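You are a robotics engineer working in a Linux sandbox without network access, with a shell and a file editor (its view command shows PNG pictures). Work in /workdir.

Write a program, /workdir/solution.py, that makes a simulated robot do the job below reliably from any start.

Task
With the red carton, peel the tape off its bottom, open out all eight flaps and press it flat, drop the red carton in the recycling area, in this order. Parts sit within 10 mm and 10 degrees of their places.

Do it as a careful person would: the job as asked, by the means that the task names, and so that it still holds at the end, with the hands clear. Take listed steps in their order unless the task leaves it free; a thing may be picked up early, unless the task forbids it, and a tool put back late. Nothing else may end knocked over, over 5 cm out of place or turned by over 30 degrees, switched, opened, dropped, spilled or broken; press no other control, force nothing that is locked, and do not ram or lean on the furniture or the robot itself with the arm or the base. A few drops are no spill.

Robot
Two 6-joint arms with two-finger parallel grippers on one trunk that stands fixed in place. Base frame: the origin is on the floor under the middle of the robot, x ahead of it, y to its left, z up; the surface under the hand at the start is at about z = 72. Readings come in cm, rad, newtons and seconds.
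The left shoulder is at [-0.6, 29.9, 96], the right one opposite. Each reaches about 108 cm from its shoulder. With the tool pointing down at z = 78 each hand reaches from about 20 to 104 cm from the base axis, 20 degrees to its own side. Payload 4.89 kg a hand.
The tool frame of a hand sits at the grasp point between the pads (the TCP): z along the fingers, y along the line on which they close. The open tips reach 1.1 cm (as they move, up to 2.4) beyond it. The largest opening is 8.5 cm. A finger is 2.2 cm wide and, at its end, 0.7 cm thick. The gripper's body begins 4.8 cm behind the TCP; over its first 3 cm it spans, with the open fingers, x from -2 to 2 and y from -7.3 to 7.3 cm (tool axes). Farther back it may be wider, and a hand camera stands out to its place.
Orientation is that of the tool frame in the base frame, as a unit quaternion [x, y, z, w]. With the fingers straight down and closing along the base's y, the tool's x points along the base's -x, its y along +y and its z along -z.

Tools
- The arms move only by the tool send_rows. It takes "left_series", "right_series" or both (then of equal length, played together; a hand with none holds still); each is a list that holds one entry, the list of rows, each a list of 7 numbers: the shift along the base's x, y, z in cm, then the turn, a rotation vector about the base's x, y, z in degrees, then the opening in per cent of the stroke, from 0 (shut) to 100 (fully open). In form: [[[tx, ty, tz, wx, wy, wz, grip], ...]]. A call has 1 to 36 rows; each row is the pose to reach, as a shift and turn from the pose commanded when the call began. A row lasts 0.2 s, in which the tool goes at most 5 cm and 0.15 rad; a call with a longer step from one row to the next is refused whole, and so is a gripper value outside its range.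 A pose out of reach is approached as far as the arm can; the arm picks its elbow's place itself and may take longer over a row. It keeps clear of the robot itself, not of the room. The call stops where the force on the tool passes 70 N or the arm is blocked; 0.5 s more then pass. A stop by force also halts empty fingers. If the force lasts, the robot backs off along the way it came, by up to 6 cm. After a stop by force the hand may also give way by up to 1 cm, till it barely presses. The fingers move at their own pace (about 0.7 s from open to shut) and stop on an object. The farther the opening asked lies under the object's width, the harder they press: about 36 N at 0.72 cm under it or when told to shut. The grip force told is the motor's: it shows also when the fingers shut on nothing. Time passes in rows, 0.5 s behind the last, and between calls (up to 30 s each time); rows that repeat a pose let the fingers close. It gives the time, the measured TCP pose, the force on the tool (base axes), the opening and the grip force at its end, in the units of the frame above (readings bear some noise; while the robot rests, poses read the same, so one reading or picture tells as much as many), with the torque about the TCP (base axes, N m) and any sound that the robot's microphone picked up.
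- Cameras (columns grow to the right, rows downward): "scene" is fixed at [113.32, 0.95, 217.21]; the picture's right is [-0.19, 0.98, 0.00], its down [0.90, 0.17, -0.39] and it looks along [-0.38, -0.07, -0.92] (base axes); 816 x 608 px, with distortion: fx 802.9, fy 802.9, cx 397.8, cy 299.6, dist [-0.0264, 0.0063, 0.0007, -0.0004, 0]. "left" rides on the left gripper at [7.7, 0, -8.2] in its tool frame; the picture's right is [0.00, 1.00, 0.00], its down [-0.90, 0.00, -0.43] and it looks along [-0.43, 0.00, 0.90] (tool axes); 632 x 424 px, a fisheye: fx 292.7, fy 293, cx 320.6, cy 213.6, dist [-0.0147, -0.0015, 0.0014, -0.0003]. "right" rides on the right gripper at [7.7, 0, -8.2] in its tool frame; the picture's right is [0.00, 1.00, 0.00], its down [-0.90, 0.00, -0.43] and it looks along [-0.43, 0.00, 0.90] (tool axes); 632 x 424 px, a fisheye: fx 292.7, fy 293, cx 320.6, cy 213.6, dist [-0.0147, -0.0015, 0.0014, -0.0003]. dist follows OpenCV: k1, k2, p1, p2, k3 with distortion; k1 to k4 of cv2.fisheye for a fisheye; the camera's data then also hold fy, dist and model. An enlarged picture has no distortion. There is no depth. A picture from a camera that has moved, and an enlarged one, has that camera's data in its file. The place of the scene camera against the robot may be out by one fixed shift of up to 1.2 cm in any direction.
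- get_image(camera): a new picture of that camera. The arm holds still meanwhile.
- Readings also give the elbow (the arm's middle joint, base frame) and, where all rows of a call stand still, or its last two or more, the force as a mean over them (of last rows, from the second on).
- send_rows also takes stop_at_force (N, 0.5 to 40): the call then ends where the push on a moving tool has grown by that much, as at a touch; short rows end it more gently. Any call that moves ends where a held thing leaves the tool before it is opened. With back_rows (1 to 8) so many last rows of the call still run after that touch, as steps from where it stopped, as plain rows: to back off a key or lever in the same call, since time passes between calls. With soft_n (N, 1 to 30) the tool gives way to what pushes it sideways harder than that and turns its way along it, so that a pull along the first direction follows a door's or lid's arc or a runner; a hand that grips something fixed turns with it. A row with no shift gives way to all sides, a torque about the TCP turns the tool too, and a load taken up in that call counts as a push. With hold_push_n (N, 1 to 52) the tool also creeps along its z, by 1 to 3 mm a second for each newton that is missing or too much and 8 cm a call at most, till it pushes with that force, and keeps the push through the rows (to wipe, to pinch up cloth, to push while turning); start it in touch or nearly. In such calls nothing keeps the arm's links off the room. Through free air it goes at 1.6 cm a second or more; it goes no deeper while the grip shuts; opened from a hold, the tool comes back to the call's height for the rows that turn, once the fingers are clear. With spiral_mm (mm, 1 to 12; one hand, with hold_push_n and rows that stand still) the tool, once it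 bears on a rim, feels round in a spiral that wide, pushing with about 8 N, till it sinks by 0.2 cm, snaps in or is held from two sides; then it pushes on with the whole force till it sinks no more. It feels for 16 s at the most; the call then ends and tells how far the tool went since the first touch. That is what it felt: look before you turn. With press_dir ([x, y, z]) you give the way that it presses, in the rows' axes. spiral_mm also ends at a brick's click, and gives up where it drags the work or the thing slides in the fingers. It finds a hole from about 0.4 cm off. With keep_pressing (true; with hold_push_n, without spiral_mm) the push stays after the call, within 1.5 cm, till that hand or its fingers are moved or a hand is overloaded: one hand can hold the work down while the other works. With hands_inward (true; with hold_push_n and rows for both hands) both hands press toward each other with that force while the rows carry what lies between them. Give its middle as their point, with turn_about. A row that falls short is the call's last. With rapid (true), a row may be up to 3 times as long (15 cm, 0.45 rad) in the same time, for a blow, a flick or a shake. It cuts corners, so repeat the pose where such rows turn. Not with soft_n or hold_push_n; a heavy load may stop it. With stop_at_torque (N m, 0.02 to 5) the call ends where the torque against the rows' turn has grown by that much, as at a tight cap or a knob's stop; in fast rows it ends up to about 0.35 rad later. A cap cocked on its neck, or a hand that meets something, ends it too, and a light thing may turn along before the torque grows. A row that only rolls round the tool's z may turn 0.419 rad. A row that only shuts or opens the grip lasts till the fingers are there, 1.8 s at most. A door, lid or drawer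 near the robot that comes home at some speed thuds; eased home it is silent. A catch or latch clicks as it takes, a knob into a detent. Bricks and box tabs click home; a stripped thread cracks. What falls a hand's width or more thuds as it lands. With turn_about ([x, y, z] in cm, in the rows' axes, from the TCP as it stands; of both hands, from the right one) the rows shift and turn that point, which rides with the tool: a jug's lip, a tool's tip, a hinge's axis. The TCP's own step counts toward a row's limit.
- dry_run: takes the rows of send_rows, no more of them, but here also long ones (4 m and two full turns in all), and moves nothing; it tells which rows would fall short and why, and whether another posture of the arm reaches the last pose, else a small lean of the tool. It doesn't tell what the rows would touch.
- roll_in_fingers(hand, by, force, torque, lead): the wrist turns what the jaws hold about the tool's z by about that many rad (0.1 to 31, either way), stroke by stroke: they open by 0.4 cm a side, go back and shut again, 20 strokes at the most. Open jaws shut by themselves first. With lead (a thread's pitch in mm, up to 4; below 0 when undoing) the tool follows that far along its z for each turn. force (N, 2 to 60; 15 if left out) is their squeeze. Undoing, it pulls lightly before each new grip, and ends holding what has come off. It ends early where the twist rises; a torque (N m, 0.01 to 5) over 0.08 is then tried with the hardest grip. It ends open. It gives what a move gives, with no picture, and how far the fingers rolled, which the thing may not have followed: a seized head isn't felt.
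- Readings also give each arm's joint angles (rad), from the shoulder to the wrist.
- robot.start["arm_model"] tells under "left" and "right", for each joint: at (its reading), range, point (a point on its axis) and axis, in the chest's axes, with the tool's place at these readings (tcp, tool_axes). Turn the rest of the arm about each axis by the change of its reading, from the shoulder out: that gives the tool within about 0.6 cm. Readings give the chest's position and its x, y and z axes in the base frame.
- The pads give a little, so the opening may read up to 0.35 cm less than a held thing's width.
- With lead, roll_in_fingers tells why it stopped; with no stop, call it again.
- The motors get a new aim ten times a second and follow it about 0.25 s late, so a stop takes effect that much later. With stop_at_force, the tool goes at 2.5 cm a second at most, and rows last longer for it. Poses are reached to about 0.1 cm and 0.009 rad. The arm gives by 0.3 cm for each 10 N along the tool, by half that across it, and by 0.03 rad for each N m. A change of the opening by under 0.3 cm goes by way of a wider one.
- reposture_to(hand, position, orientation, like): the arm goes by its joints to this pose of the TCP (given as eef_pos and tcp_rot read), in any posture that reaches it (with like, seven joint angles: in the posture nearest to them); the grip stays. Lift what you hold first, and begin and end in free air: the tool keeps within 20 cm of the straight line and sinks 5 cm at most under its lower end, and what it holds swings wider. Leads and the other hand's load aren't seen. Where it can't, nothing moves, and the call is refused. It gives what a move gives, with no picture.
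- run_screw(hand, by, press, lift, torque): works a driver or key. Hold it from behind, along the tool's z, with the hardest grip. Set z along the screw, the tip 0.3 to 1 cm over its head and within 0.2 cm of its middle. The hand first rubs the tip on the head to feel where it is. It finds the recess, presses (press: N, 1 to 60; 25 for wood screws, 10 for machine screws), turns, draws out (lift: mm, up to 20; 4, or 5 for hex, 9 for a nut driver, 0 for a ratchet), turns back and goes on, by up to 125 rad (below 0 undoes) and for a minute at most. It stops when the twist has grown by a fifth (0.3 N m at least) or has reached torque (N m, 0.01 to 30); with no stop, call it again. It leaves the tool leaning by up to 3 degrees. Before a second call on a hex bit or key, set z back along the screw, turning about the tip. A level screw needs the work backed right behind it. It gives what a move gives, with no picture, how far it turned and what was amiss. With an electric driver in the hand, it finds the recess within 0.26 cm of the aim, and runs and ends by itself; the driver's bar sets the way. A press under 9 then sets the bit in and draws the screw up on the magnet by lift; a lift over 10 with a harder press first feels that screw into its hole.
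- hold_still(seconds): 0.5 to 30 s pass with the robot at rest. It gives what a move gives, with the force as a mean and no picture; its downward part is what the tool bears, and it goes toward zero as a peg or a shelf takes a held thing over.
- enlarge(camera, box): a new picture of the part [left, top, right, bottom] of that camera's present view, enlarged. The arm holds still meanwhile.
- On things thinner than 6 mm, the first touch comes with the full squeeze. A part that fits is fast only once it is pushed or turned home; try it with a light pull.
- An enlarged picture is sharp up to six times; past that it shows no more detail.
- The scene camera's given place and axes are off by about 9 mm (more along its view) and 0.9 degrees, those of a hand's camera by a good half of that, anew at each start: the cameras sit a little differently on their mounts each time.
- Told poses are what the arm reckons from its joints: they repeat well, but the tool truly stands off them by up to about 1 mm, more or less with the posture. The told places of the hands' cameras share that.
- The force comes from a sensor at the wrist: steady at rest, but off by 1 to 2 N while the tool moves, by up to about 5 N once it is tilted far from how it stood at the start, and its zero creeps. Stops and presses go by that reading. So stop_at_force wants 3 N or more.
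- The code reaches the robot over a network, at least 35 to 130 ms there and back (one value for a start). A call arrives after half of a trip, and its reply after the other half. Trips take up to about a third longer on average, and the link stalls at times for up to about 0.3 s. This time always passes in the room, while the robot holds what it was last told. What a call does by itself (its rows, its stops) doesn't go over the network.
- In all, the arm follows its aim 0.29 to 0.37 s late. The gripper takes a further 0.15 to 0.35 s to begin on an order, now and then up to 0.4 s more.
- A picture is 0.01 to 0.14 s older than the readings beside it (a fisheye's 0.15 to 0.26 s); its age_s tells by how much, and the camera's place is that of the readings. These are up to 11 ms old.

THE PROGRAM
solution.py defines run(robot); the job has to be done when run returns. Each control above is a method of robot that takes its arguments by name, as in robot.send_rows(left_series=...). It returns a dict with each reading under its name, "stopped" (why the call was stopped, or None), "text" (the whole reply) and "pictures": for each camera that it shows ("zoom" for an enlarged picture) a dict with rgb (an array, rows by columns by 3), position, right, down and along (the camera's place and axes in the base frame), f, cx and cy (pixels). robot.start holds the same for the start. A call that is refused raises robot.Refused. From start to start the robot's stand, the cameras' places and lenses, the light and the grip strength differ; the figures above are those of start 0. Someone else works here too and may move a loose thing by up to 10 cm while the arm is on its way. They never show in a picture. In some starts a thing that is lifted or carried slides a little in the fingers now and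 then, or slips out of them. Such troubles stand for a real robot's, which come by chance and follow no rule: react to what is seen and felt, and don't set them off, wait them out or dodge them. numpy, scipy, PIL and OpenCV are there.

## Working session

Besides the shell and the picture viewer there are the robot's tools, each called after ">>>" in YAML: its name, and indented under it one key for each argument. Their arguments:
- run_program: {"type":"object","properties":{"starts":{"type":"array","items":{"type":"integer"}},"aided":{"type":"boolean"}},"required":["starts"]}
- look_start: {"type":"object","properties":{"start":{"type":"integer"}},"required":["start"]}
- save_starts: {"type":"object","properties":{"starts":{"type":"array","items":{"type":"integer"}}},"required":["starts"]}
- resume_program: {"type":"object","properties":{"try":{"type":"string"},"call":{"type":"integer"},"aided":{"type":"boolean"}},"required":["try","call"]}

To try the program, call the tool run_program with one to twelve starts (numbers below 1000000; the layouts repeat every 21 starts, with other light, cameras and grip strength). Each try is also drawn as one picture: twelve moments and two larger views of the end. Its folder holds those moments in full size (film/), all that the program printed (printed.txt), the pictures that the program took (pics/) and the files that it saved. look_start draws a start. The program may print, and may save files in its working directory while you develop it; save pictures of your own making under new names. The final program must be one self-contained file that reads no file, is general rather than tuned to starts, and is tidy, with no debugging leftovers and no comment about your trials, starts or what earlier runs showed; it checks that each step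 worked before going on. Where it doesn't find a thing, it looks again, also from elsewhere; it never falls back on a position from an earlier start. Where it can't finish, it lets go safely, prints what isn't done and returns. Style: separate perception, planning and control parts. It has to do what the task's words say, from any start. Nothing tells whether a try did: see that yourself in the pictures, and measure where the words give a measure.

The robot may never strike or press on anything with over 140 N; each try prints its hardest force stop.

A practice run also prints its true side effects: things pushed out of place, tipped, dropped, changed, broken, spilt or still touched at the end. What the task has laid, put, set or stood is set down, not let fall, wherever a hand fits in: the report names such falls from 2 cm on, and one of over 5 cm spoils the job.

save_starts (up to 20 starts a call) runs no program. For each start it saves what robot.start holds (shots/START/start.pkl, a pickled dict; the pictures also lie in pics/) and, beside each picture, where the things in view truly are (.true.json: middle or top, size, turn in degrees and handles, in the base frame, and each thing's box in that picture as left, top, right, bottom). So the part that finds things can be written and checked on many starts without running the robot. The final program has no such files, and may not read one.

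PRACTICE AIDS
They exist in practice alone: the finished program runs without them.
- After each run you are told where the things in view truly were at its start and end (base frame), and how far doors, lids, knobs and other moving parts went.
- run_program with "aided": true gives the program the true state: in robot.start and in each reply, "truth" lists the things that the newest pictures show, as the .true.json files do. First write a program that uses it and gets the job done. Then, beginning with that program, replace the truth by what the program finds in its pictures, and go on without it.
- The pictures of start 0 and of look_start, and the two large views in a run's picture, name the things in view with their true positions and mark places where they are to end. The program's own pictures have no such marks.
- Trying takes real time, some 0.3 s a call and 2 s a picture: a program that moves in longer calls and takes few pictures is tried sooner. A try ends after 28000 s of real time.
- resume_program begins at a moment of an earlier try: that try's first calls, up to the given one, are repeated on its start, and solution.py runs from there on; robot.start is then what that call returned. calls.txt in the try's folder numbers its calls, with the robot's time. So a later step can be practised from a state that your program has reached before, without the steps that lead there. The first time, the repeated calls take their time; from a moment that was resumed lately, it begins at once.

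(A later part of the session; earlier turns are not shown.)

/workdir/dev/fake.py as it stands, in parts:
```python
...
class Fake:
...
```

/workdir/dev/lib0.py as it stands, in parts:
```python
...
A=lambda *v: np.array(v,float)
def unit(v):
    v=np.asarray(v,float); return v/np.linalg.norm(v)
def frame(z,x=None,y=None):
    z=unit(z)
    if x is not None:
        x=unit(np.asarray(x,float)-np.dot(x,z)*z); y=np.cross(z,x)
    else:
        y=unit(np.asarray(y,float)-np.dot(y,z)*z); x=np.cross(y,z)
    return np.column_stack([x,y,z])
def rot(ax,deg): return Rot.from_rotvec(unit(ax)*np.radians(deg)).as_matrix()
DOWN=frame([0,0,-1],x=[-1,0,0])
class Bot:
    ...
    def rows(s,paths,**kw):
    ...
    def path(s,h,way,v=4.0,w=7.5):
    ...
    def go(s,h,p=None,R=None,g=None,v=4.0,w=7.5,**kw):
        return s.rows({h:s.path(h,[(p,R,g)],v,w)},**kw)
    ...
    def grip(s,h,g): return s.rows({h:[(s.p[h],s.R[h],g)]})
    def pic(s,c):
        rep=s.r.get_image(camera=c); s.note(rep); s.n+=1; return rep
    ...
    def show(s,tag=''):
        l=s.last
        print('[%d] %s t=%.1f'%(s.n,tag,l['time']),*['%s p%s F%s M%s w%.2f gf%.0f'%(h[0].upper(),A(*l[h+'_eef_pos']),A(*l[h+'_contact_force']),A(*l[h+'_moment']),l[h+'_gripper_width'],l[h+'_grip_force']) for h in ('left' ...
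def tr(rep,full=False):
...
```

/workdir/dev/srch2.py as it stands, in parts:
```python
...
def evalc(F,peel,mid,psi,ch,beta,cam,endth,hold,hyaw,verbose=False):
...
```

```bash
cd /workdir/dev; cat > /tmp/t.py <<'EOF'
import sys; sys.path.insert(0,'/workdir/dev')
from srch2 import *
for st,mids in ((0,[(64,-20),(66,-22)]),(1,[(62,-16),(64,-20)]),(2,[(66,-20),(69,-20)])):
  F=Fake(st)
  for mid in mids:
    for psi in (-105,-115,-125):
      r=[(evalc(F,'right',mid,psi,-1,60,1,120,(14,8),hy),hy) for hy in (-90,-45,0,45)]
      print(st,mid,psi,[('%.1f'%a[0],a[1],h) for a,h in r])
F=Fake(0)
evalc(F,'right',(65,-21),-115,-1,60,1,120,(14,8),-25,True)
EOF
python3 /tmp/t.py
```

```text
0 (64, -20) -105 [('0.3', 'elb', -90), ('0.3', 'elb', -45), ('0.3', 'elb', 0), ('0.3', 'elb', 45)]
0 (64, -20) -115 [('1.2', 'elb', -90), ('1.2', 'elb', -45), ('1.2', 'elb', 0), ('1.2', 'elb', 45)]
0 (64, -20) -125 [('1.5', 'elb', -90), ('1.5', 'elb', -45), ('1.5', 'elb', 0), ('1.5', 'elb', 45)]
0 (66, -22) -105 [('-0.4', 'rbox', -90), ('-0.4', 'rbox', -45), ('-0.4', 'rbox', 0), ('-0.4', 'rbox', 45)]
0 (66, -22) -115 [('1.4', 'elb', -90), ('1.4', 'elb', -45), ('1.4', 'elb', 0), ('1.4', 'elb', 45)]
0 (66, -22) -125 [('1.9', 'elb', -90), ('1.9', 'elb', -45), ('1.9', 'elb', 0), ('1.9', 'elb', 45)]
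1 (62, -16) -105 [('-1.4', 'rbox', -90), ('-1.4', 'rbox', -45), ('-1.4', 'rbox', 0), ('-1.4', 'rbox', 45)]
1 (62, -16) -115 [('1.3', 'elb', -90), ('1.3', 'elb', -45), ('1.3', 'elb', 0), ('1.3', 'elb', 45)]
1 (62, -16) -125 [('1.7', 'elb', -90), ('1.7', 'elb', -45), ('1.7', 'elb', 0), ('1.7', 'elb', 45)]
1 (64, -20) -105 [('-2.2', 'rbox', -90), ('-2.2', 'rbox', -45), ('-2.2', 'rbox', 0), ('-2.2', 'rbox', 45)]
1 (64, -20) -115 [('1.2', 'elb', -90), ('1.2', 'elb', -45), ('1.2', 'elb', 0), ('1.2', 'elb', 45)]
1 (64, -20) -125 [('1.5', 'elb', -90), ('1.5', 'elb', -45), ('1.5', 'elb', 0), ('1.5', 'elb', 45)]
2 (66, -20) -105 [('1.1', 'elb', -90), ('1.1', 'elb', -45), ('1.1', 'elb', 0), ('1.1', 'elb', 45)]
2 (66, -20) -115 [('1.9', 'elb', -90), ('1.9', 'elb', -45), ('1.9', 'elb', 0), ('1.9', 'elb', 45)]
2 (66, -20) -125 [('2.2', 'elb', -90), ('2.2', 'elb', -45), ('2.2', 'elb', 0), ('2.2', 'elb', 45)]
2 (69, -20) -105 [('1.0', 'hreach', -90), ('1.0', 'hreach', -45), ('1.0', 'hreach', 0), ('1.0', 'hreach', 45)]
2 (69, -20) -115 [('1.3', 'hreach', -90), ('1.3', 'hreach', -45), ('1.3', 'hreach', 0), ('1.3', 'hreach', 45)]
2 (69, -20) -125 [('1.5', 'hreach', -90), ('1.5', 'hreach', -45), ('1.6', 'hreach', 0), ('1.6', 'hreach', 45)]
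[ 47.5 -14.   82.8] [ 32.  22. 125. 154. 119.  75.] {'lself': (8, 'fore/w3'), 'rself': (6, 'fore/w3')}
[ 50.49 -15.39  82.8 ] [ 29.  24. 123. 156. 119.  72.] {'lself': (8, 'fore/w3'), 'rself': (6, 'fore/w3')}
[ 48.87 -18.64  82.8 ] [ 21.  20. 137. 183. 107.  32.] {'lself': (8, 'fore/w3'), 'rself': (7, 'fore/w3')}
[ 42.42 -23.88  82.8 ] [  8.  14. 155. 199.  92.   3.] {'lself': (8, 'fore/w3'), 'rself': (7, 'fore/w3')}
[ 46.79 -28.87  82.8 ] [-12.  12. 153. 188.  70. -38.] {'lself': (8, 'fore/w3'), 'rself': (7, 'fore/w3')}
[ 55.72 -41.38  82.8 ] [-28.  16. 139. 170.  63. -60.] {'lself': (8, 'fore/w3'), 'rself': (7, 'fore/w3')}
[ 63.66 -52.73  82.8 ] [-36.  25. 122. 158.  62. -68.] {'lself': (8, 'fore/w3'), 'rself': (7, 'fore/w3')}
[ 74.59 -68.34  82.8 ] [-41.  40.  92. 140.  61. -74.] {'lself': (8, 'fore/w3'), 'rself': (7, 'fore/w3')}
```

```bash
cd /workdir/dev; cat > x.py <<'EOF'
Z=A(0,0,1)
def hd(deg): return A(np.cos(np.radians(deg)),np.sin(np.radians(deg)),0)
def ang(v): return np.degrees(np.arctan2(v[1],v[0]))
class Pose:
    def __init__(s,O,R): s.O=np.array(O,float); s.R=R
    def __call__(s,u,v,w): return s.O+s.R@A(u,v,w)
    def about(s,p,Q): return Pose(p+Q@(s.O-p),Q@s.R)
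    def moved(s,d): return Pose(s.O+d,s.R)
def true_pose(b,cams=('scene',),guess=None):
    """frame of the right wall (u along it)"""
    if hasattr(b.r,'off'): return guess
    T={}
    for c in cams:
        r=b.pic(c); tr(r); T.update({x['name']:x for x in r['truth'] or []})
    for n,v in (('red carton side panel',-9.65),('red carton far side panel',9.65)):
        if n in T:
            t=T[n]; w=unit(t['axis']); u=unit(A(*t['centre'])-t['pivot']); u=unit(rot(w,-np.sign(v)*0.66)@u); R=frame(w,x=u)
            C=Pose(A(*t['centre'])-R@A(13.25,v,8.8),R)
            if v>0:
                a=np.radians(t['now']); C=C.moved(-R@A(19*np.sin(a),19*(np.cos(a)-1),0))
            print('   pose',C.O,'u',R[:,0],'w',R[:,2],'mid',C(13.25,0,8.8),'psi %.1f'%ang(-R[:,2])); return C
    return guess
def lying(mid,psi):
    R=frame(-hd(psi),x=hd(psi-90)); return Pose(A(mid[0],mid[1],72)-R@A(13.25,-9.8,8.8),R)
def upright(mid,yaw):
    R=rot(Z,yaw); return Pose(A(mid[0],mid[1],72)-R@A(13.25,0,0),R)
def probe(b,h,xy):
    b.go(h,A(*xy,77),DOWN,0); b.grip(h,0)
    b.rows({h:b.path(h,[(A(*xy,72.5),None,0)],v=0.2)},stop_at_force=5); b.show('probe')
    b.go(h,A(*xy,85))
def s1(b,C,mid,psi):
    h='right'; R=C.R@DOWN
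    b.way(h,[(C(13.25,7.5,34),R,100),(C(13.25,7.5,22.8),None,None)])
    b.way(h,[(C(13.25,7.5+2.15*k/8,22.8),None,100-12.5*k) for k in range(1,9)]+[(None,None,0)]*3); b.show('flap held')
    def hand(C,a):
        Q=C.R@rot([1,0,0],a); return C(13.25,9.65,17.4)+Q@A(0,0,5.4),Q@DOWN,0
    m0=C(13.25,0,0)[:2]; y0=ang(C.R[:,0]); d=(psi-90-y0)%360; m1=A(*mid)+18.5*hd(psi)[:2]
    way=[hand(upright(m0+(m1-m0)*k,y0+d*k).moved(0.2*Z),0) for k in np.linspace(0,1,28)]
    b.way(h,way); b.show('turned'); true_pose(b)
    C1=upright(m1,psi-90); way=[]
    for t in np.linspace(0,90,19)[1:]:
        Ct=C1.about(C1(0,-9.8,0),rot(C1.R[:,0],t)).moved(0.1*Z); way.append(hand(Ct,-t))
    b.way(h,way[:10],v=2); b.show('half'); true_pose(b)
    b.way(h,way[10:],v=2); b.show('tipped'); true_pose(b)
    b.grip(h,50)
    b.way(h,[(b.p[h]+Ct.R[:,2]*9,None,None),(b.p[h]+Ct.R[:,2]*9+10*Z,None,None)])
def press(b,C,u,w,f=35):
    p=C(u,9.8,w)+1.1*Z; R=frame(-Z,x=C.R[:,2])
    b.way('left',[(A(b.p['left'][0],b.p['left'][1],112),None,100),(p+14*Z,R,100),(p+1.5*Z,None,100)])
    b.rows({'left':b.path('left',[(p-1*Z,None,100)],v=0.2)},stop_at_force=5); b.show('touch')
    b.go('left',b.p['left']-Z*0.03*(f-b.F('left')[2]),v=0.3); b.show('press')
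def tab_hand(phi,beta):
    f=np.radians(phi); t=A(np.sin(f),0,np.cos(f)); n=A(np.cos(f),0,-np.sin(f)); be=np.radians(beta)
    z=-t*np.cos(be)-A(0,1,0)*np.sin(be); x=t*np.sin(be)-A(0,1,0)*np.cos(be)
    return frame(z,x=x),n
def s3(b,C,beta=60,phi=70):
    h='right'; Rl,n=tab_hand(phi,beta); R=C.R@Rl; z=Rl[:,2]; x=Rl[:,0]
    def tcp(w,gap,g): # wall-side finger's pad corner
        return C(*(A(26.65+gap+0.7*n[0],-1.2,w)+n*(g*0.085/2)-2.35*z+1.1*x))
    g=45
    b.way(h,[(A(45,-30,112),rot(Z,-10)@DOWN,g),(tcp(7.6,5,g)+A(0,0,14),R,g),(tcp(7.6,4,g),R,g)]); b.pic(h)
    b.go(h,tcp(7.6,0.1,g),v=1); b.show('wall'); tr(b.pic(h))
    b.go(h,tcp(4.7,0.1,g),v=0.4); b.show('under'); tr(b.pic(h))
    b.way(h,[(tcp(4.62,0.1,k),R,k) for k in (40,35,30,25,20,15,10,5,0,0,0,0)]); b.show('pinch'); tr(b.pic(h))
def s4(b,C,phi=70):
    h='right'; J0=C(26.7,0,4.5); p0,R0=b.p[h],b.R[h]
    d=lambda a:A(np.sin(np.radians(a)),np.cos(np.radians(a)))
    def hand(T,aT):
        Q=rot(Z,aT-phi); return C(T[0],0,T[1])+Q@(p0-J0),Q@R0,0
    b.way(h,[hand((26.7,4.5),a) for a in np.linspace(phi,115,8)[1:]]); b.show('tab up')
    for k,a1 in enumerate([2,4,6,8,10,15,25,40,60,90,120,150,170,185,200]):
        aT=np.interp(a1,[0,90,200],[115,120,150])
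        b.go(h,*hand(A(26.7,0)+4.5*d(a1),aT),v=1); b.show('a1=%d'%a1)
        if k%4==3: tr(b.pic('scene'))
    for k,s in enumerate(np.arange(0.5,30,0.5)):
        r=b.go(h,*hand(A(26.7-s,0)+(4.5+s)*d(200),150),v=1); b.show('s=%.1f'%s)
        if k%10==9: tr(b.pic('scene'))
        if r['stopped']: break
def run(robot):
    b=Bot(robot); off=getattr(robot,'off',A(0,0,0))
    C=true_pose(b,guess=Pose(A(59,-21,72)+off,rot(Z,2.8)))
    b.go('left',[45,20,118])
    b.go('right',[50,-50,100]); probe(b,'right',(50,-50)); probe(b,'right',(70,-50)); b.go('right',[65,-50,110])
    mid,psi=(66,-21),-118
    s1(b,C,mid,psi)
    b.go('right',[45,-40,115],DOWN)
    C=true_pose(b,guess=lying(mid,psi))
    press(b,C,14,8)
    C=true_pose(b,guess=C)
    s3(b,C)
    s4(b,C)
    true_pose(b); b.pic('right'); b.pic('left')
EOF
cat lib0.py x.py > ../solution.py; python3 fake.py 0 | grep -v '^s=\|^a1=' | awk '/!!/ || NR<45' | cut -c1-170
```

```text
START 0
     call 1 l q[12 -8 92 84 90 12] err0.000 dq0.08 s1.00
     call 2 r q[-28  -5 116 111  90 -28] err0.000 dq0.12 s1.00
     call 3 r q[-28  20 132 152  90 -28] err0.000 dq0.13 s1.00
     call 4 r q[-28  20 132 152  90 -28] err0.000 dq0.00 s1.00
     call 5 r q[-28  28 133 161  90 -28] err0.000 dq0.01 s1.00 rtab=5(body)
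probe
     call 6 r q[-28   8 129 137  90 -28] err0.000 dq0.10 s1.00
     call 7 r q[-19  38  99 136  90 -19] err0.000 dq0.10 s1.00
     call 8 r q[-19  38  99 136  90 -19] err0.000 dq0.00 s1.00
     call 9 r q[-19  42  99 141  90 -19] err0.000 dq0.00 s1.00 rtab=5(body)
probe
     call 10 r q[-19  31  96 127  90 -19] err0.000 dq0.07 s1.00
     call 11 r q[-21  12  83  95  90 -21] err0.000 dq0.09 s1.00
     call 12 r q[ 13  34  75 108  90  10] err0.000 dq0.09 s1.00
     call 13 r q[ 15  35  73 108  90  12] err0.000 dq0.00 s1.00
flap held
     call 14 r q[ -21    1  118  119   90 -173] err0.000 dq0.13 s1.00
turned
     call 15 r q[   1   12   93  105   90 -151] err0.000 dq0.02 s1.00
half
     call 16 r q[  13   30   77  107   90 -139] err0.000 dq0.02 s1.00
tipped
     call 17 r q[  13   30   77  107   90 -139] err0.000 dq0.00 s1.00
     call 18 r q[  18   40   47   86   90 -134] err0.000 dq0.11 s1.00
     call 19 r q[-17 -17 103  86  90 -17] err0.000 dq0.11 s1.00
  !! call 20 l q[ 38  59  31  90  90 -80] err0.521 dq0.42 s1.00
     call 21 l q[ 38  59  34  93  90 -80] err0.000 dq0.00 s1.00
touch
     call 22 l q[ 38  59  36  94  90 -80] err0.000 dq0.01 s1.00
press
     call 23 r q[ 33  23 124 152 120  80] err0.000 dq0.18 s0.87 arms=5(w2/body)
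     call 24 r q[ 29  25 122 154 119  75] err0.000 dq0.02 s0.87
wall
     call 25 r q[ 27  23 127 157 119  73] err0.000 dq0.01 s0.87
under
     call 26 r q[ 28  24 124 156 119  74] err0.000 dq0.01 s0.87
pinch
     call 27 r q[ 18  22 139 189 100  18] err0.000 dq0.14 s0.88
tab up
     call 28 r q[ 18  22 139 189 100  18] err0.000 dq0.00 s0.98
     call 29 r q[ 18  22 139 190 100  18] err0.000 dq0.00 s0.98
     call 30 r q[ 18  22 139 190 100  18] err0.000 dq0.00 s0.98
     call 31 r q[ 18  22 140 190 100  18] err0.000 dq0.00 s0.98
```

```bash
cd /workdir/dev; python3 - <<'EOF'
s=open('x.py').read()
s=s.replace("def s1(b,C,mid,psi):\n    h='right'; R=C.R@DOWN","def s1(b,C,mid,psi1):\n    h='right'; R=C.R@DOWN; psi=psi1-20")
s=s.replace("    b.grip(h,50)\n","    b.way(h,[hand(lying(mid,a).moved(0.2*Z),-90) for a in np.linspace(psi,psi1,6)[1:]]+[hand(lying(mid,psi1),-90)]); Ct=lying(mid,psi1)\n    b.grip(h,50)\n")
s=s.replace("(p+14*Z,R,100)","(p+9*Z,R,100)").replace("press(b,C,14,8)","press(b,C,16,9)").replace("mid,psi=(66,-21),-118","mid,psi=(65,-20),-118")
open('x.py','w').write(s)
EOF
cat lib0.py x.py > ../solution.py; python3 fake.py 0 | grep -v '^s=\|^a1=' | awk '/!!/ || (NR>14 && NR<36)' | cut -c1-170
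```

```text
     call 12 r q[ 13  34  75 108  90  10] err0.000 dq0.09 s1.00
     call 13 r q[ 15  35  73 108  90  12] err0.000 dq0.00 s1.00
flap held
     call 14 r q[ -16  -12  130  118   90 -148] err0.000 dq0.12 s1.00
turned
     call 15 r q[   4    8   97  105   90 -128] err0.000 dq0.03 s1.00
half
     call 16 r q[  12   32   75  106   90 -120] err0.000 dq0.03 s1.00
tipped
     call 17 r q[  14   30   78  108   90 -138] err0.000 dq0.06 s1.00
     call 18 r q[  14   30   78  108   90 -138] err0.000 dq0.00 s1.00
     call 19 r q[  19   39   48   87   90 -133] err0.000 dq0.11 s1.00
     call 20 r q[-17 -17 103  86  90 -17] err0.000 dq0.11 s1.00
     call 21 l q[ 38  51  46  97  90 -80] err0.000 dq0.15 s1.00
     call 22 l q[ 38  51  48 100  90 -80] err0.000 dq0.00 s1.00
touch
     call 23 l q[ 38  52  49 101  90 -80] err0.000 dq0.01 s1.00
press
     call 24 r q[ 35  23 124 151 120  82] err0.000 dq0.19 s0.87 arms=4(w2/body)
     call 25 r q[ 31  25 122 153 119  77] err0.000 dq0.02 s0.87
wall
```

>>> run_program:
  starts: [0]
  aided: true

```text
start 0: the program crashed; ended at 0 s after 0 calls; force stops 0; side effects: none; picture: runs/009_start0/film.png
truly, at the start (base frame, cm): red carton middle [59.0, -21.0, 80.8], turned -87.0 degrees; recycling area top [88.5, 12.0, 72.0], turned -90.0 degrees; red carton top right flap middle [72.5, -26.3, 92.4], turned to 51.2 degrees (shut 90.0, open 0.0); red carton top front flap middle [55.2, -21.2, 91.9], turned to -53.3 degrees (shut 90.0, open 0.0); green-marked carton top front flap middle [88.3, -43.9, 95.6], turned to -1.0 degrees (shut 90.0, open 0.0); red carton top left flap middle [71.9, -12.9, 93.7], turned to 27.4 degrees (shut 90.0, open 0.0); red carton side panel middle [72.7, -30.0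, 80.8], turned to -0.0 degrees (shut 0.0, open 88.0); foil-lined carton top front flap middle [88.4, -60.5, 90.6], turned to -35.0 degrees (shut 90.0, open 0.0); green-marked carton middle [88.3, -43.9, 82.2], turned -93.0 degrees
truly, at the end (base frame, cm): red carton middle [59.0, -21.0, 80.8], turned -87.0 degrees; recycling area top [88.5, 12.0, 72.0], turned -90.0 degrees; red carton top right flap middle [72.5, -26.3, 92.4], turned to 51.2 degrees (shut 90.0, open 0.0); red carton top front flap middle [55.2, -21.2, 91.9], turned to -53.3 degrees (shut 90.0, open 0.0); green-marked carton top front flap middle [88.3, -43.9, 95.6], turned to -1.0 degrees (shut 90.0, open 0.0); red carton top left flap middle [71.9, -12.9, 93.7], turned to 27.4 degrees (shut 90.0, open 0.0); red carton side panel middle [72.7, -30.0, 80.8], turned to -0.0 degrees (shut 0.0, open 88.0); foil-lined carton top front flap middle [88.4, -60.5, 90.6], turned to -35.0 degrees (shut 90.0, open 0.0); green-marked carton middle [88.3, -43.9, 82.2], turned -93.0 degrees
truly, parts that move: red carton top right flap turns from 90 (shut) to 0 (open) degrees: 51.2 at the start, 51.2 to 51.2 on the way, 51.2 at the end; red carton top front flap turns from 90 (shut) to 0 (open) degrees: -53.3 at the start, -53.3 to -53.3 on the way, -53.3 at the end; green-marked carton top front flap turns from 90 (shut) to 0 (open) degrees: -1 at the start, -1 to -1 on the way, -1 at the end; red carton top left flap turns from 90 (shut) to 0 (open) degrees: 27.4 at the start, 27.4 to 27.4 on the way, 27.4 at the end; red carton side panel turns from 0 (shut) to 88 (open) degrees: -0 at the start, -0 to -0 on the way, -0 at the end; foil-lined carton top front flap turns from 90 (shut) to 0 (open) degrees: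 -35 at the start, -35 to -35 on the way, -35 at the end
Traceback (most recent call last):
  File "solution.py", line 169, in run
    C=true_pose(b,guess=Pose(A(59,-21,72)+off,rot(Z,2.8)))
                             ~~~~~~~~~~~~^~~~
TypeError: unsupported operand type(s) for +: 'float' and 'function'
```

```bash
cd /workdir/dev; sed -i "s/hasattr(b.r,'off')/type(b.r).__name__=='Fake'/; s/off=getattr(robot,'off',A(0,0,0))/off=robot.off if type(robot).__name__=='Fake' else A(0,0,0)/" x.py; echo "    print('\n'*3+'.'*3000)" >> x.py; cat lib0.py x.py > ../solution.py
```

```text
(no output)
```

>>> run_program:
  starts: [0]
  aided: true

```text
start 0: the program ran to its end; ended at 114 s after 84 calls; force stops 0; side effects: red box left is still touched; red box tape is still touched; picture: runs/010_start0/film.png
truly, at the start (base frame, cm): red carton middle [59.0, -21.0, 80.8], turned -87.0 degrees; recycling area top [88.5, 12.0, 72.0], turned -90.0 degrees; red carton top right flap middle [72.5, -26.3, 92.4], turned to 51.2 degrees (shut 90.0, open 0.0); red carton top front flap middle [55.2, -21.2, 91.9], turned to -53.3 degrees (shut 90.0, open 0.0); green-marked carton top front flap middle [88.3, -43.9, 95.6], turned to -1.0 degrees (shut 90.0, open 0.0); red carton top left flap middle [71.9, -12.9, 93.7], turned to 27.4 degrees (shut 90.0, open 0.0); red carton side panel middle [72.7, -30.0, 80.8], turned to -0.0 degrees (shut 0.0, open 88.0); foil-lined carton top front flap middle [88.4, -60.5, 90.6], turned to -35.0 degrees (shut 90.0, open 0.0); green-marked carton middle [88.3, -43.9, 82.2], turned -93.0 degrees
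truly, at the end (base frame, cm): red carton middle [79.1, -18.8, 81.8], turned -147.0 degrees; recycling area top [88.5, 12.0, 72.0], turned -90.0 degrees; red carton tape length middle [57.7, -40.1, 81.8], turned to -39.6 degrees (shut 0.0, open 165.0); red carton far side panel middle [67.0, -24.2, 91.4], turned to -0.0 degrees (shut 0.0, open 88.0); red carton top left flap middle [61.8, -12.5, 89.2], turned to 28.3 degrees (shut 90.0, open 0.0); red carton bottom back flap middle [62.4, -34.8, 81.8], turned to 95.4 degrees (shut 90.0, open 0.0); red carton end panel middle [54.9, -29.7, 81.8], turned to 0.0 degrees (shut 0.0, open 88.0); red carton bottom left flap middle [70.5, -32.2, 86.7], turned to 89.2 degrees (shut 90.0, open 0.0); red carton top right flap middle [62.1, -13.3, 75.6], turned to 46.1 degrees (shut 90.0, open 0.0); red carton top back flap middle [48.1, -18.7, 81.8], turned to -21.2 degrees (shut 90.0, open 0.0); red carton bottom right flap middle [70.5, -32.2, 76.9], turned to 89.2 degrees (shut 90.0, open 0.0); red carton side panel middle [67.0, -24.2, 72.1], turned to -0.0 degrees (shut 0.0, open 88.0); red carton top front flap middle [78.3, -7.2, 81.8], turned to -56.2 degrees (shut 90.0, open 0.0); red carton tape length middle [81.2, -27.7, 81.8], turned to -1.0 degrees (shut 0.0, open 165.0); green-marked carton middle [88.3, -43.9, 82.2], turned -93.0 degrees; green-marked carton tape length middle [88.1, -43.9, 72.9], turned to -90.2 degrees (shut 0.0, open 165.0)
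truly, parts that move: red carton top right flap turns from 90 (shut) to 0 (open) degrees: 51.2 at the start, 46.1 to 52.4 on the way, 46.1 at the end; red carton top front flap turns from 90 (shut) to 0 (open) degrees: -53.3 at the start, -56.5 to -53.3 on the way, -56.2 at the end; green-marked carton top front flap turns from 90 (shut) to 0 (open) degrees: -1 at the start, -1 to -1 on the way, -1 at the end; red carton top left flap turns from 90 (shut) to 0 (open) degrees: 27.4 at the start, -90.6 to 28.3 on the way, 28.3 at the end; red carton side panel turns from 0 (shut) to 88 (open) degrees: -0 at the start, -0 to -0 on the way, -0 at the end; foil-lined carton top front flap turns from 90 (shut) to 0 (open) degrees: -35 at the start, -35 to -35 on the way, -35 at the end; red carton bottom front flap turns from 90 (shut) to 0 (open) degrees: 89.9 at the start, 89.7 to 90.9 on the way, 90.9 at the end; red carton bottom right flap turns from 90 (shut) to 0 (open) degrees: 90.2 at the start, 87.8 to 90.3 on the way, 89.2 at the end
...............................................................................................................................................................................................................................................................................................................................................................................................................................................................................................................................................................................................................................................................................................................................................................................................................................................................................................................................................................................................................................................................................................................................................................................................................................................................................................................................................................................................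....................................................................................................................................................................................................................................................................................................................................................................................................................................................................................................................................................................................................................................................................................................................................................................................................................................................................................................................................................................................................................................................................................................................................................................................................
```

View /workdir/runs/010_start0/film.png

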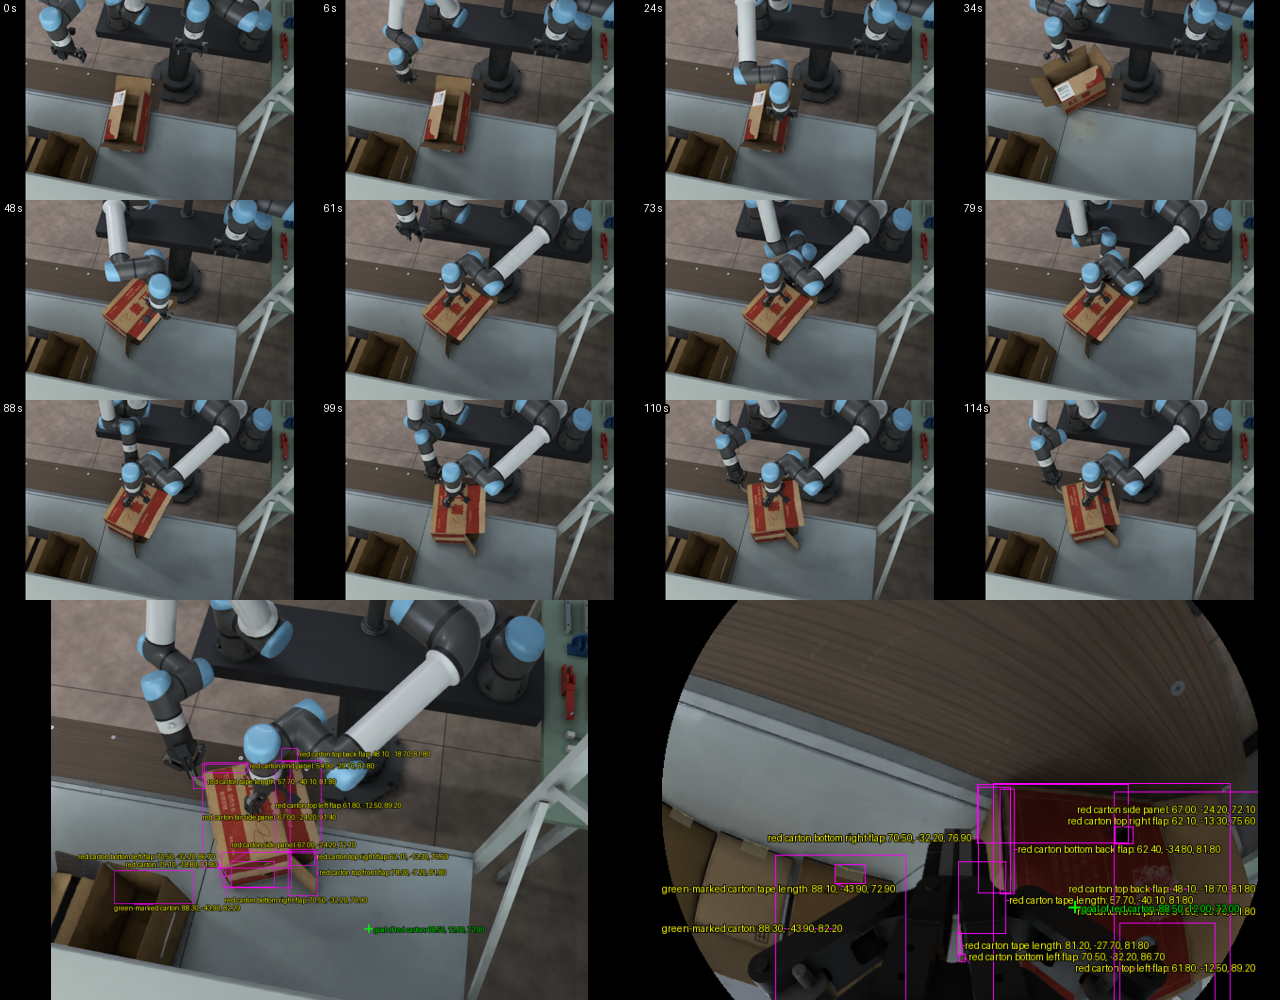

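```bash
cd /workdir; cat runs/010_start0/printed.txt | sed 's/red carton //g; s/  */ /g' | cut -c1-260 | grep -v '^\.\.\.'
```

```text
 c[59.0, -21.0, 80.8] yaw-87.0 tilt0 side_panel=-0 top_front=-53 top_left=27 top_right=51
 pose [ 58.99 -21.02 72. ] u [1. 0.05 0. ] w [0. 0. 1.] mid [ 72.22 -20.36 80.8 ] psi -180.0
 NOTE ["stopped in row 16 (right hand): the force on the tool changed by as much as was asked; the commanded pose now lies on the row's line, as far along as the tool got"]
STOPPED stopped in row 16 (right hand): the force on the tool changed by as much as was asked; the commanded pose now lies on the row's line, as far along as the tool got
[6] probe t=9.7 L p[ 44.99 20.02 117.98] F[-0.1 0.3 1. ] M[-0.03 -0.02 0.03] w8.53 gf0 R p[ 50.01 -49.99 74.37] F[ 0.2 -0.3 0.4] M[0.07 0.02 0.03] w0.00 gf29
 NOTE ["stopped in row 17 (right hand): the force on the tool changed by as much as was asked; the commanded pose now lies on the row's line, as far along as the tool got"]
STOPPED stopped in row 17 (right hand): the force on the tool changed by as much as was asked; the commanded pose now lies on the row's line, as far along as the tool got
[10] probe t=17.7 L p[ 44.99 20.02 117.98] F[-0.4 -0.1 0.4] M[ 0.02 -0.07 0.01] w8.53 gf0 R p[ 70.04 -50. 74.38] F[-0.2 -0.2 0.4] M[ 0.03 0. -0.01] w0.00 gf29
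[14] flap held t=27.3 L p[ 44.97 20.02 117.99] F[-0.2 0.7 1. ] M[-0.11 -0.02 0.02] w8.53 gf0 R p[ 71.69 -10.72 95.02] F[ 0.1 -1.6 5.5] M[ 0.04 0.04 -0.01] w0.29 gf30
[15] turned t=33.6 L p[ 44.98 20.03 117.99] F[-0.4 -0.2 0.5] M[ 0.05 -0.04 0.02] w8.53 gf0 R p[ 44.09 -38.79 94.99] F[-0.7 1.5 1.8] M[ 0.16 0.07 -0.06] w0.29 gf31
 bottom_front=90 bottom_right=90 end_panel=0 far_side_panel=-0 c[60.2, -42.2, 80.8] yaw42.0 tilt0 side_panel=-0 top_back=-29 top_front=-54 top_left=0 top_right=52
 pose [ 60.36 -42.21 72.12] u [-0.67 0.74 -0.01] w [-0.01 0. 1. ] mid [ 51.42 -32.35 80.83] psi -0.0
[17] half t=38.5 L p[ 44.99 20.03 117.98] F[-0.5 1. 0.4] M[-0.14 -0.08 0.02] w8.53 gf0 R p[ 59.14 -25.21 103.62] F[ 0.4 -0.9 2.7] M[0.29 0.22 0. ] w0.29 gf30
 bottom_back=90 bottom_front=90 bottom_left=90 bottom_right=90 end_panel=-0 far_side_panel=0 c[67.8, -35.3, 85.1] yaw42.0 tilt50 side_panel=0 tape_length=-0 top_back=-30 top_front=-55 top_left=-50 top_right=52
 pose [ 62.82 -39.82 79.32] u [-0.67 0.74 0. ] w [0.57 0.51 0.65] mid [ 58.96 -25.49 85.05] psi -138.2
[19] tipped t=42.5 L p[ 44.99 20.02 117.98] F[-1. 0.5 0.6] M[-0.07 -0.15 0.02] w8.53 gf0 R p[ 71.42 -14.18 97.09] F[ 0.3 -2.5 4.2] M[0.29 0.2 0.11] w0.29 gf31
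 bottom_front=90 bottom_right=90 end_panel=-0 far_side_panel=0 c[74.0, -29.9, 81.9] yaw-134.0 tilt90 side_panel=0 top_back=-30 top_front=-55 top_left=-91 top_right=52
 pose [ 67.42 -35.74 81.99] u [-0.67 0.74 -0. ] w [ 0.74 0.67 -0.01] mid [ 65.05 -20.01 81.85] psi -137.8
 bottom_front=90 bottom_right=90 end_panel=-0 far_side_panel=-0 c[76.6, -26.3, 81.8] yaw-178.0 tilt90 top_back=-30
 pose [ 72.47 -34.02 81.8 ] u [-0.88 0.47 -0. ] w [0.47 0.88 0. ] mid [ 64.93 -20.02 81.75] psi -118.1
 NOTE ["stopped in row 11 (left hand): the force on the tool changed by as much as was asked; the commanded pose now lies on the row's line, as far along as the tool got"]
STOPPED stopped in row 11 (left hand): the force on the tool changed by as much as was asked; the commanded pose now lies on the row's line, as far along as the tool got
[27] touch t=60.9 L p[ 62.5 -18.55 92.68] F[-0.5 -0.4 1.1] M[ 0.08 -0.09 0.02] w8.53 gf0 R p[ 44.94 -39.96 114.98] F[ 0.2 0. -0.5] M[0. 0.04 0. ] w4.29 gf0
[28] press t=62.4 L p[ 62.51 -18.55 92.64] F[-1.9 1. 18.1] M[ 0.17 0.06 -0.04] w8.55 gf1 R p[ 44.9 -39.95 115. ] F[ 0.5 0. -0.5] M[ 0.02 0.07 -0.01] w4.29 gf0
 bottom_front=90 bottom_right=90 end_panel=0 far_side_panel=-0 c[76.6, -26.3, 81.8] yaw155.0 tilt90 side_panel=-0 top_back=-30 top_front=-54 top_left=-25 top_right=51
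 pose [ 72.41 -33.99 81.8 ] u [-0.88 0.47 -0. ] w [0.47 0.88 0. ] mid [ 64.87 -19.98 81.75] psi -118.1
[32] wall t=67.8 L p[ 62.52 -18.56 92.64] F[-2.3 1.7 19.3] M[0.12 0.06 0. ] w8.55 gf1 R p[ 49.27 -14.25 81.96] F[ 0. 0.7 -0.7] M[-0.08 0.01 -0.01] w3.80 gf0
 bottom_front=90 bottom_right=90 end_panel=0 far_side_panel=-0 c[76.6, -26.3, 81.8] yaw156.0 tilt90 tape c[51.2, -16.2, 81.8] yaw-28.0 tilt90 side_panel=-0 tape_length=24 top_back=-30 top_front=-54 top_left=-23 top_right=51
[34] under t=70.2 L p[ 62.52 -18.56 92.64] F[-2.1 2.4 20. ] M[0.03 0.07 0.04] w8.55 gf1 R p[ 47.86 -16.81 82.03] F[ 0.5 1. -0.5] M[-0.11 0.09 -0.06] w3.80 gf0
 bottom_front=90 bottom_left=90 bottom_right=90 end_panel=0 far_side_panel=-0 c[76.6, -26.3, 81.8] yaw159.0 tilt90 tape c[50.2, -16.6, 81.8] yaw25.0 tilt90 side_panel=-0 tape_length=77 top_back=-30 top_front=-54 top_left=-23 top_right=51
[36] pinch t=73.4 L p[ 62.51 -18.64 92.61] F[-2.7 0.4 18.8] M[-0.03 0.05 0.17] w8.55 gf1 R p[ 49.25 -15.61 81.98] F[-0.9 0.4 -0.3] M[ 0. -0.02 0. ] w0.05 gf28
 bottom_front=90 bottom_right=90 end_panel=0 far_side_panel=-0 c[76.6, -26.3, 81.8] yaw177.0 tilt90 tape c[50.2, -16.7, 81.8] yaw20.0 tilt90 side_panel=-0 tape_length=70 top_back=-30 top_front=-54 top_left=-22 top_right=51
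[38] tab up t=75.6 L p[ 62.54 -18.6 92.61] F[-2.2 1.6 18.7] M[0.04 0.05 0.06] w8.55 gf1 R p[ 48.4 -17.32 81.98] F[-1.7 -4.1 -1.2] M[ 0.04 -0.05 -0.1 ] w0.05 gf28
[39] a1=2 t=76.5 L p[ 62.54 -18.6 92.61] F[-2.4 1.3 18.6] M[0.04 0.01 0.05] w8.55 gf1 R p[ 48.38 -17.32 81.97] F[ 0.2 -3.9 -1.3] M[ 0.09 -0.07 -0.05] w0.05 gf27
[40] a1=4 t=77.4 L p[ 62.54 -18.59 92.61] F[-2.9 1.8 19.1] M[ 0.07 0.05 -0.01] w8.55 gf1 R p[ 48.33 -17.26 81.98] F[ 4.5 -5.8 -1. ] M[ 0.12 0.02 -0.06] w0.05 gf27
[41] a1=6 t=78.3 L p[ 62.52 -18.57 92.63] F[-4.1 2.4 19.1] M[ 0.09 0. -0.13] w8.55 gf1 R p[ 48.29 -17.23 81.98] F[ 7.4 -5.6 -1.2] M[ 0.16 0.02 -0.07] w0.05 gf28
[42] a1=8 t=79.2 L p[ 62.45 -18.55 92.63] F[-4.8 2.9 19. ] M[ 0.11 0.14 -0.16] w8.55 gf0 R p[ 48.21 -17.16 81.99] F[ 9.9 -5.7 -0.6] M[ 0.15 0.1 -0.08] w0.05 gf27
 bottom_front=90 bottom_right=90 end_panel=-0 far_side_panel=-0 c[76.5, -26.3, 81.8] yaw-41.0 tilt90 tape c[49.7, -17.3, 81.8] yaw63.0 tilt90 side_panel=0 tape_length=115 top_back=-30 top_front=-54 top_left=-22 top_right=50
[44] a1=10 t=80.3 L p[ 62.41 -18.55 92.62] F[-5.4 2.4 19.7] M[0.21 0.41 0.06] w8.61 gf2 R p[ 48.13 -17.08 81.97] F[10.8 -4.5 -0.8] M[ 0.12 0.1 -0.03] w0.05 gf28
[45] a1=15 t=81.2 L p[ 62.36 -18.53 92.63] F[-6.2 4. 19.3] M[ 0.21 0.37 -0.13] w8.61 gf2 R p[ 47.69 -17.05 81.97] F[10.2 -5.2 -0.9] M[ 0.16 -0.23 -0.06] w0.05 gf27
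[46] a1=25 t=82.2 L p[ 62.36 -18.53 92.62] F[-6.6 4.3 19.5] M[ 0.17 0.35 -0.08] w8.61 gf1 R p[ 47.02 -16.89 81.98] F[12.1 -4.4 -1. ] M[ 0.12 -0.11 -0.07] w0.05 gf28
[47] a1=40 t=83.3 L p[ 62.33 -18.56 92.62] F[-6.5 3.4 19.4] M[0.19 0.45 0.02] w8.61 gf2 R p[ 45.84 -16.92 82.01] F[12.5 -1.9 -0.9] M[ 0.2 -0.07 0.03] w0.05 gf28
 bottom_front=90 bottom_right=88 end_panel=-0 far_side_panel=-0 c[76.2, -26.4, 81.8] yaw-103.0 tilt90 tape c[47.3, -17.0, 81.8] yaw65.0 tilt90 side_panel=0 tape_length=92 top_back=-30 top_front=-54 top_left=-20 top_right=50
[49] a1=60 t=84.5 L p[ 62.23 -18.69 92.6 ] F[-8.9 -0.3 18.6] M[0.15 0.46 0.28] w8.61 gf2 R p[ 44.4 -17.43 81.97] F[11.7 3.2 -1.2] M[ 0.13 -0.16 0.13] w0.05 gf28
[50] a1=90 t=85.8 L p[ 62.31 -18.85 92.55] F[-8. -5.6 18. ] M[0.09 0.26 0.34] w8.63 gf2 R p[ 42.7 -19.09 81.95] F[ 7.9 5.5 -1. ] M[ 0.15 -0.01 0.2 ] w0.05 gf28
[51] a1=120 t=87.1 L p[ 62.45 -18.79 92.49] F[-3.6 -5.7 14.9] M[-0.01 -0.11 0.13] w8.71 gf4 R p[ 42.09 -21.75 81.96] F[ 6.4 4.8 -1.6] M[ 0.08 -0.03 0.14] w0.05 gf28
[52] a1=150 t=88.4 L p[ 62.62 -18.7 92.46] F[ 0.5 -4.3 14. ] M[-0.02 -0.19 0.13] w8.76 gf5 R p[ 42.65 -24.31 81.96] F[ 0.1 4.4 -1.3] M[0.11 0.01 0.14] w0.05 gf27
 bottom_front=90 bottom_right=88 end_panel=-0 far_side_panel=-0 c[77.5, -24.4, 81.8] yaw-55.0 tilt90 tape c[44.1, -23.9, 81.8] yaw84.0 tilt90 side_panel=0 tape_length=-2 tape_length=44 top_back=-27 top_front=-54 top_left=-16 top_right=50
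[54] a1=170 t=89.6 L p[ 62.82 -18.58 92.49] F[ 3.7 -0.5 14. ] M[-0.24 -0.37 0.21] w8.71 gf4 R p[ 43.62 -25.74 81.96] F[-6.4 1.3 -1.2] M[ 0.11 -0.08 0.12] w0.05 gf27
[55] a1=185 t=90.7 L p[ 62.89 -18.51 92.54] F[ 6.4 1.2 14.7] M[-0.26 -0.45 0.31] w8.68 gf3 R p[ 44.56 -26.58 81.96] F[-11.2 0. -1.3] M[ 0.19 -0.17 0.15] w0.05 gf27
[56] a1=200 t=91.8 L p[ 62.93 -18.48 92.54] F[ 6.3 2.5 15.8] M[-0.3 -0.59 0.3 ] w8.68 gf4 R p[ 45.67 -27.15 81.96] F[-13.6 -3.7 -1.1] M[ 0.21 -0.14 0.16] w0.05 gf27
[57] s=0.5 t=92.8 L p[ 62.92 -18.49 92.55] F[ 6.3 1.3 15.6] M[-0.23 -0.49 0.32] w8.68 gf3 R p[ 46.11 -27.75 81.99] F[-10.8 0.2 -1.1] M[ 0.08 -0.12 0.14] w0.05 gf27
[58] s=1.0 t=93.7 L p[ 62.9 -18.52 92.54] F[ 6.7 1.1 14.9] M[-0.24 -0.44 0.31] w8.68 gf3 R p[ 46.57 -28.49 81.96] F[-10. 0.2 -1. ] M[ 0.15 -0.08 0.2 ] w0.05 gf27
[59] s=1.5 t=94.6 L p[ 62.88 -18.53 92.56] F[ 5.6 0.6 15.2] M[-0.18 -0.53 0.31] w8.68 gf3 R p[ 46.95 -29.21 81.97] F[-9.1 0.8 -1.4] M[ 0.14 -0.11 0.16] w0.05 gf28
[60] s=2.0 t=95.5 L p[ 62.87 -18.54 92.56] F[ 5.1 0.6 14.8] M[-0.2 -0.54 0.34] w8.68 gf3 R p[ 47.35 -29.97 81.95] F[-8.8 0.4 -0.7] M[ 0.14 -0.06 0.17] w0.05 gf27
[61] s=2.5 t=96.4 L p[ 62.84 -18.57 92.56] F[ 4.3 -0.1 15.2] M[-0.23 -0.56 0.3 ] w8.68 gf3 R p[ 47.76 -30.66 81.96] F[-7.2 2.2 -0.9] M[ 0.13 -0.11 0.12] w0.05 gf27
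[62] s=3.0 t=97.3 L p[ 62.81 -18.6 92.54] F[ 3.8 -0.7 15.1] M[-0.24 -0.55 0.28] w8.68 gf4 R p[ 48.2 -31.39 81.98] F[-5.3 2.5 -1.3] M[ 0.14 -0.03 0.17] w0.05 gf27
[63] s=3.5 t=98.2 L p[ 62.76 -18.65 92.54] F[ 3.2 -1.5 15. ] M[-0.25 -0.49 0.24] w8.68 gf3 R p[ 48.58 -32.09 81.98] F[-3.5 3.5 -1.1] M[ 0.12 -0.02 0.16] w0.05 gf28
[64] s=4.0 t=99.2 L p[ 62.75 -18.67 92.55] F[ 2.7 -1.6 16.2] M[-0.24 -0.4 0.19] w8.68 gf3 R p[ 49. -32.77 81.97] F[-1.3 4.1 -1.2] M[ 0.09 -0.08 0.12] w0.05 gf27
[65] s=4.5 t=100.1 L p[ 62.68 -18.69 92.53] F[ 2.3 -2.8 15.5] M[-0.24 -0.29 0.05] w8.68 gf3 R p[ 49.4 -33.52 81.98] F[-1.4 4.5 -1.3] M[ 0.17 -0.04 0.17] w0.05 gf27
[66] s=5.0 t=101.0 L p[ 62.67 -18.71 92.53] F[ 0.6 -3.6 14.6] M[-0.24 -0.43 0.1 ] w8.68 gf3 R p[ 49.79 -34.19 81.97] F[-0.6 5.7 -1.2] M[ 0.15 -0.14 0.15] w0.05 gf27
 bottom_front=90 bottom_left=88 bottom_right=88 end_panel=-0 far_side_panel=-0 c[80.5, -17.5, 81.8] yaw-20.0 tilt90 tape c[51.0, -33.5, 81.8] yaw98.0 tilt90 side_panel=0 tape_length=26 top_back=-25 top_front=-55 top_left=-4 top_right=48
[68] s=5.5 t=102.0 L p[ 62.72 -18.68 92.53] F[ 2.4 -2.6 15.2] M[-0.28 -0.34 0.14] w8.68 gf4 R p[ 50.12 -35.03 81.96] F[-2.4 3.2 -1. ] M[ 0.05 -0.07 0.1 ] w0.05 gf28
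[69] s=6.0 t=102.9 L p[ 62.72 -18.67 92.53] F[ 2.4 -2.4 15.7] M[-0.26 -0.41 0.17] w8.68 gf4 R p[ 50.58 -35.9 81.98] F[-0.4 -0.5 -1. ] M[ 0.16 -0.21 0.01] w0.05 gf28
[70] s=6.5 t=103.8 L p[ 62.71 -18.67 92.53] F[ 1.9 -1.8 16.5] M[-0.29 -0.39 0.1 ] w8.68 gf3 R p[ 50.99 -36.53 81.99] F[ 0.9 1.2 -1.2] M[ 0.11 -0.18 0.01] w0.05 gf27
[71] s=7.0 t=104.8 L p[ 62.65 -18.71 92.53] F[ 0.2 -3.2 15.3] M[-0.22 -0.36 -0.06] w8.68 gf3 R p[ 51.39 -37.17 81.98] F[ 3.5 4.3 -1.5] M[ 0.15 -0.14 0.08] w0.05 gf28
[72] s=7.5 t=105.7 L p[ 62.54 -18.81 92.57] F[-1.5 -4.8 15.9] M[-0.25 -0.26 -0.18] w8.68 gf4 R p[ 51.79 -37.74 81.98] F[ 4.9 9.5 -1.8] M[ 0.12 -0.17 0.16] w0.05 gf28
[73] s=8.0 t=106.6 L p[ 62.48 -18.9 92.52] F[-3. -7.9 15.2] M[-0.18 -0.28 -0.13] w8.71 gf4 R p[ 52.17 -38.35 81.96] F[ 5. 12.6 -1.3] M[ 0.2 -0.18 0.25] w0.05 gf28
[74] s=8.5 t=107.6 L p[ 62.48 -18.88 92.49] F[-2.2 -8.2 14.4] M[-0.15 -0.19 -0.08] w8.71 gf5 R p[ 52.53 -39.16 82.01] F[ 3.8 12.4 -1.4] M[ 0.2 -0.31 0.25] w0.05 gf27
[75] s=9.0 t=108.5 L p[ 62.48 -18.83 92.46] F[-1.2 -6.8 14.3] M[-0.03 -0.06 -0.09] w8.76 gf5 R p[ 52.82 -39.9 81.99] F[ 3.1 11.1 -1.7] M[ 0.29 -0.35 0.23] w0.05 gf27
[76] s=9.5 t=109.4 L p[ 62.48 -18.86 92.45] F[-1.9 -7.8 14.1] M[-0.12 -0.15 -0.07] w8.76 gf4 R p[ 53.27 -40.61 82. ] F[ 2.8 12.2 -1.3] M[ 0.17 -0.3 0.24] w0.05 gf28
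[77] s=10.0 t=110.3 L p[ 62.48 -18.84 92.45] F[-1.6 -7. 14.4] M[-0.07 -0.1 -0.08] w8.76 gf4 R p[ 53.56 -41.26 81.98] F[ 3. 12.9 -0.8] M[ 0.2 -0.35 0.22] w0.05 gf28
 bottom_front=91 bottom_left=88 bottom_right=88 end_panel=-0 far_side_panel=-0 c[79.5, -18.3, 81.8] yaw-24.0 tilt90 tape c[54.8, -40.5, 81.8] yaw98.0 tilt90 side_panel=0 tape_length=-41 top_back=-22 top_front=-56 top_left=6 top_right=47
[79] s=10.5 t=111.3 L p[ 62.47 -18.86 92.45] F[-1.3 -7. 14.8] M[-0.14 -0.04 -0.08] w8.76 gf4 R p[ 53.99 -42.03 81.99] F[ 2.4 12.2 -1. ] M[ 0.27 -0.24 0.24] w0.05 gf27
[80] s=11.0 t=112.2 L p[ 62.46 -18.85 92.43] F[-2.2 -6.5 14.7] M[-0.28 -0.14 -0.03] w8.76 gf5 R p[ 54.3 -42.74 81.99] F[ 2.8 12.7 -0.8] M[ 0.2 -0.24 0.27] w0.05 gf28
 NOTE ['stopped in row 1 (left hand): the held thing left the tool; the commanded pose is now the measured one']
STOPPED stopped in row 1 (left hand): the held thing left the tool; the commanded pose is now the measured one
[81] s=11.5 t=113.7 L p[ 62.53 -18.85 92.42] F[-1.5 -0.3 3. ] M[-0.06 -0.12 -0.03] w8.61 gf0 R p[ 54.71 -43.6 81.99] F[-0.4 0.5 -1. ] M[ 0.1 -0.1 0.02] w0.05 gf27
 bottom_front=91 bottom_left=89 bottom_right=89 end_panel=0 far_side_panel=-0 c[79.1, -18.8, 81.8] yaw-151.0 tilt90 tape c[56.0, -42.9, 81.8] yaw97.0 tilt90 side_panel=-0 tape_length=-40 top_back=-21 top_front=-56 top_left=28 top_right=46
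 pose [ 82.66 -26.8 81.8 ] u [-0.91 -0.41 -0. ] w [-0.41 0.91 0. ] mid [ 66.97 -24.21 81.75] psi -65.7
```

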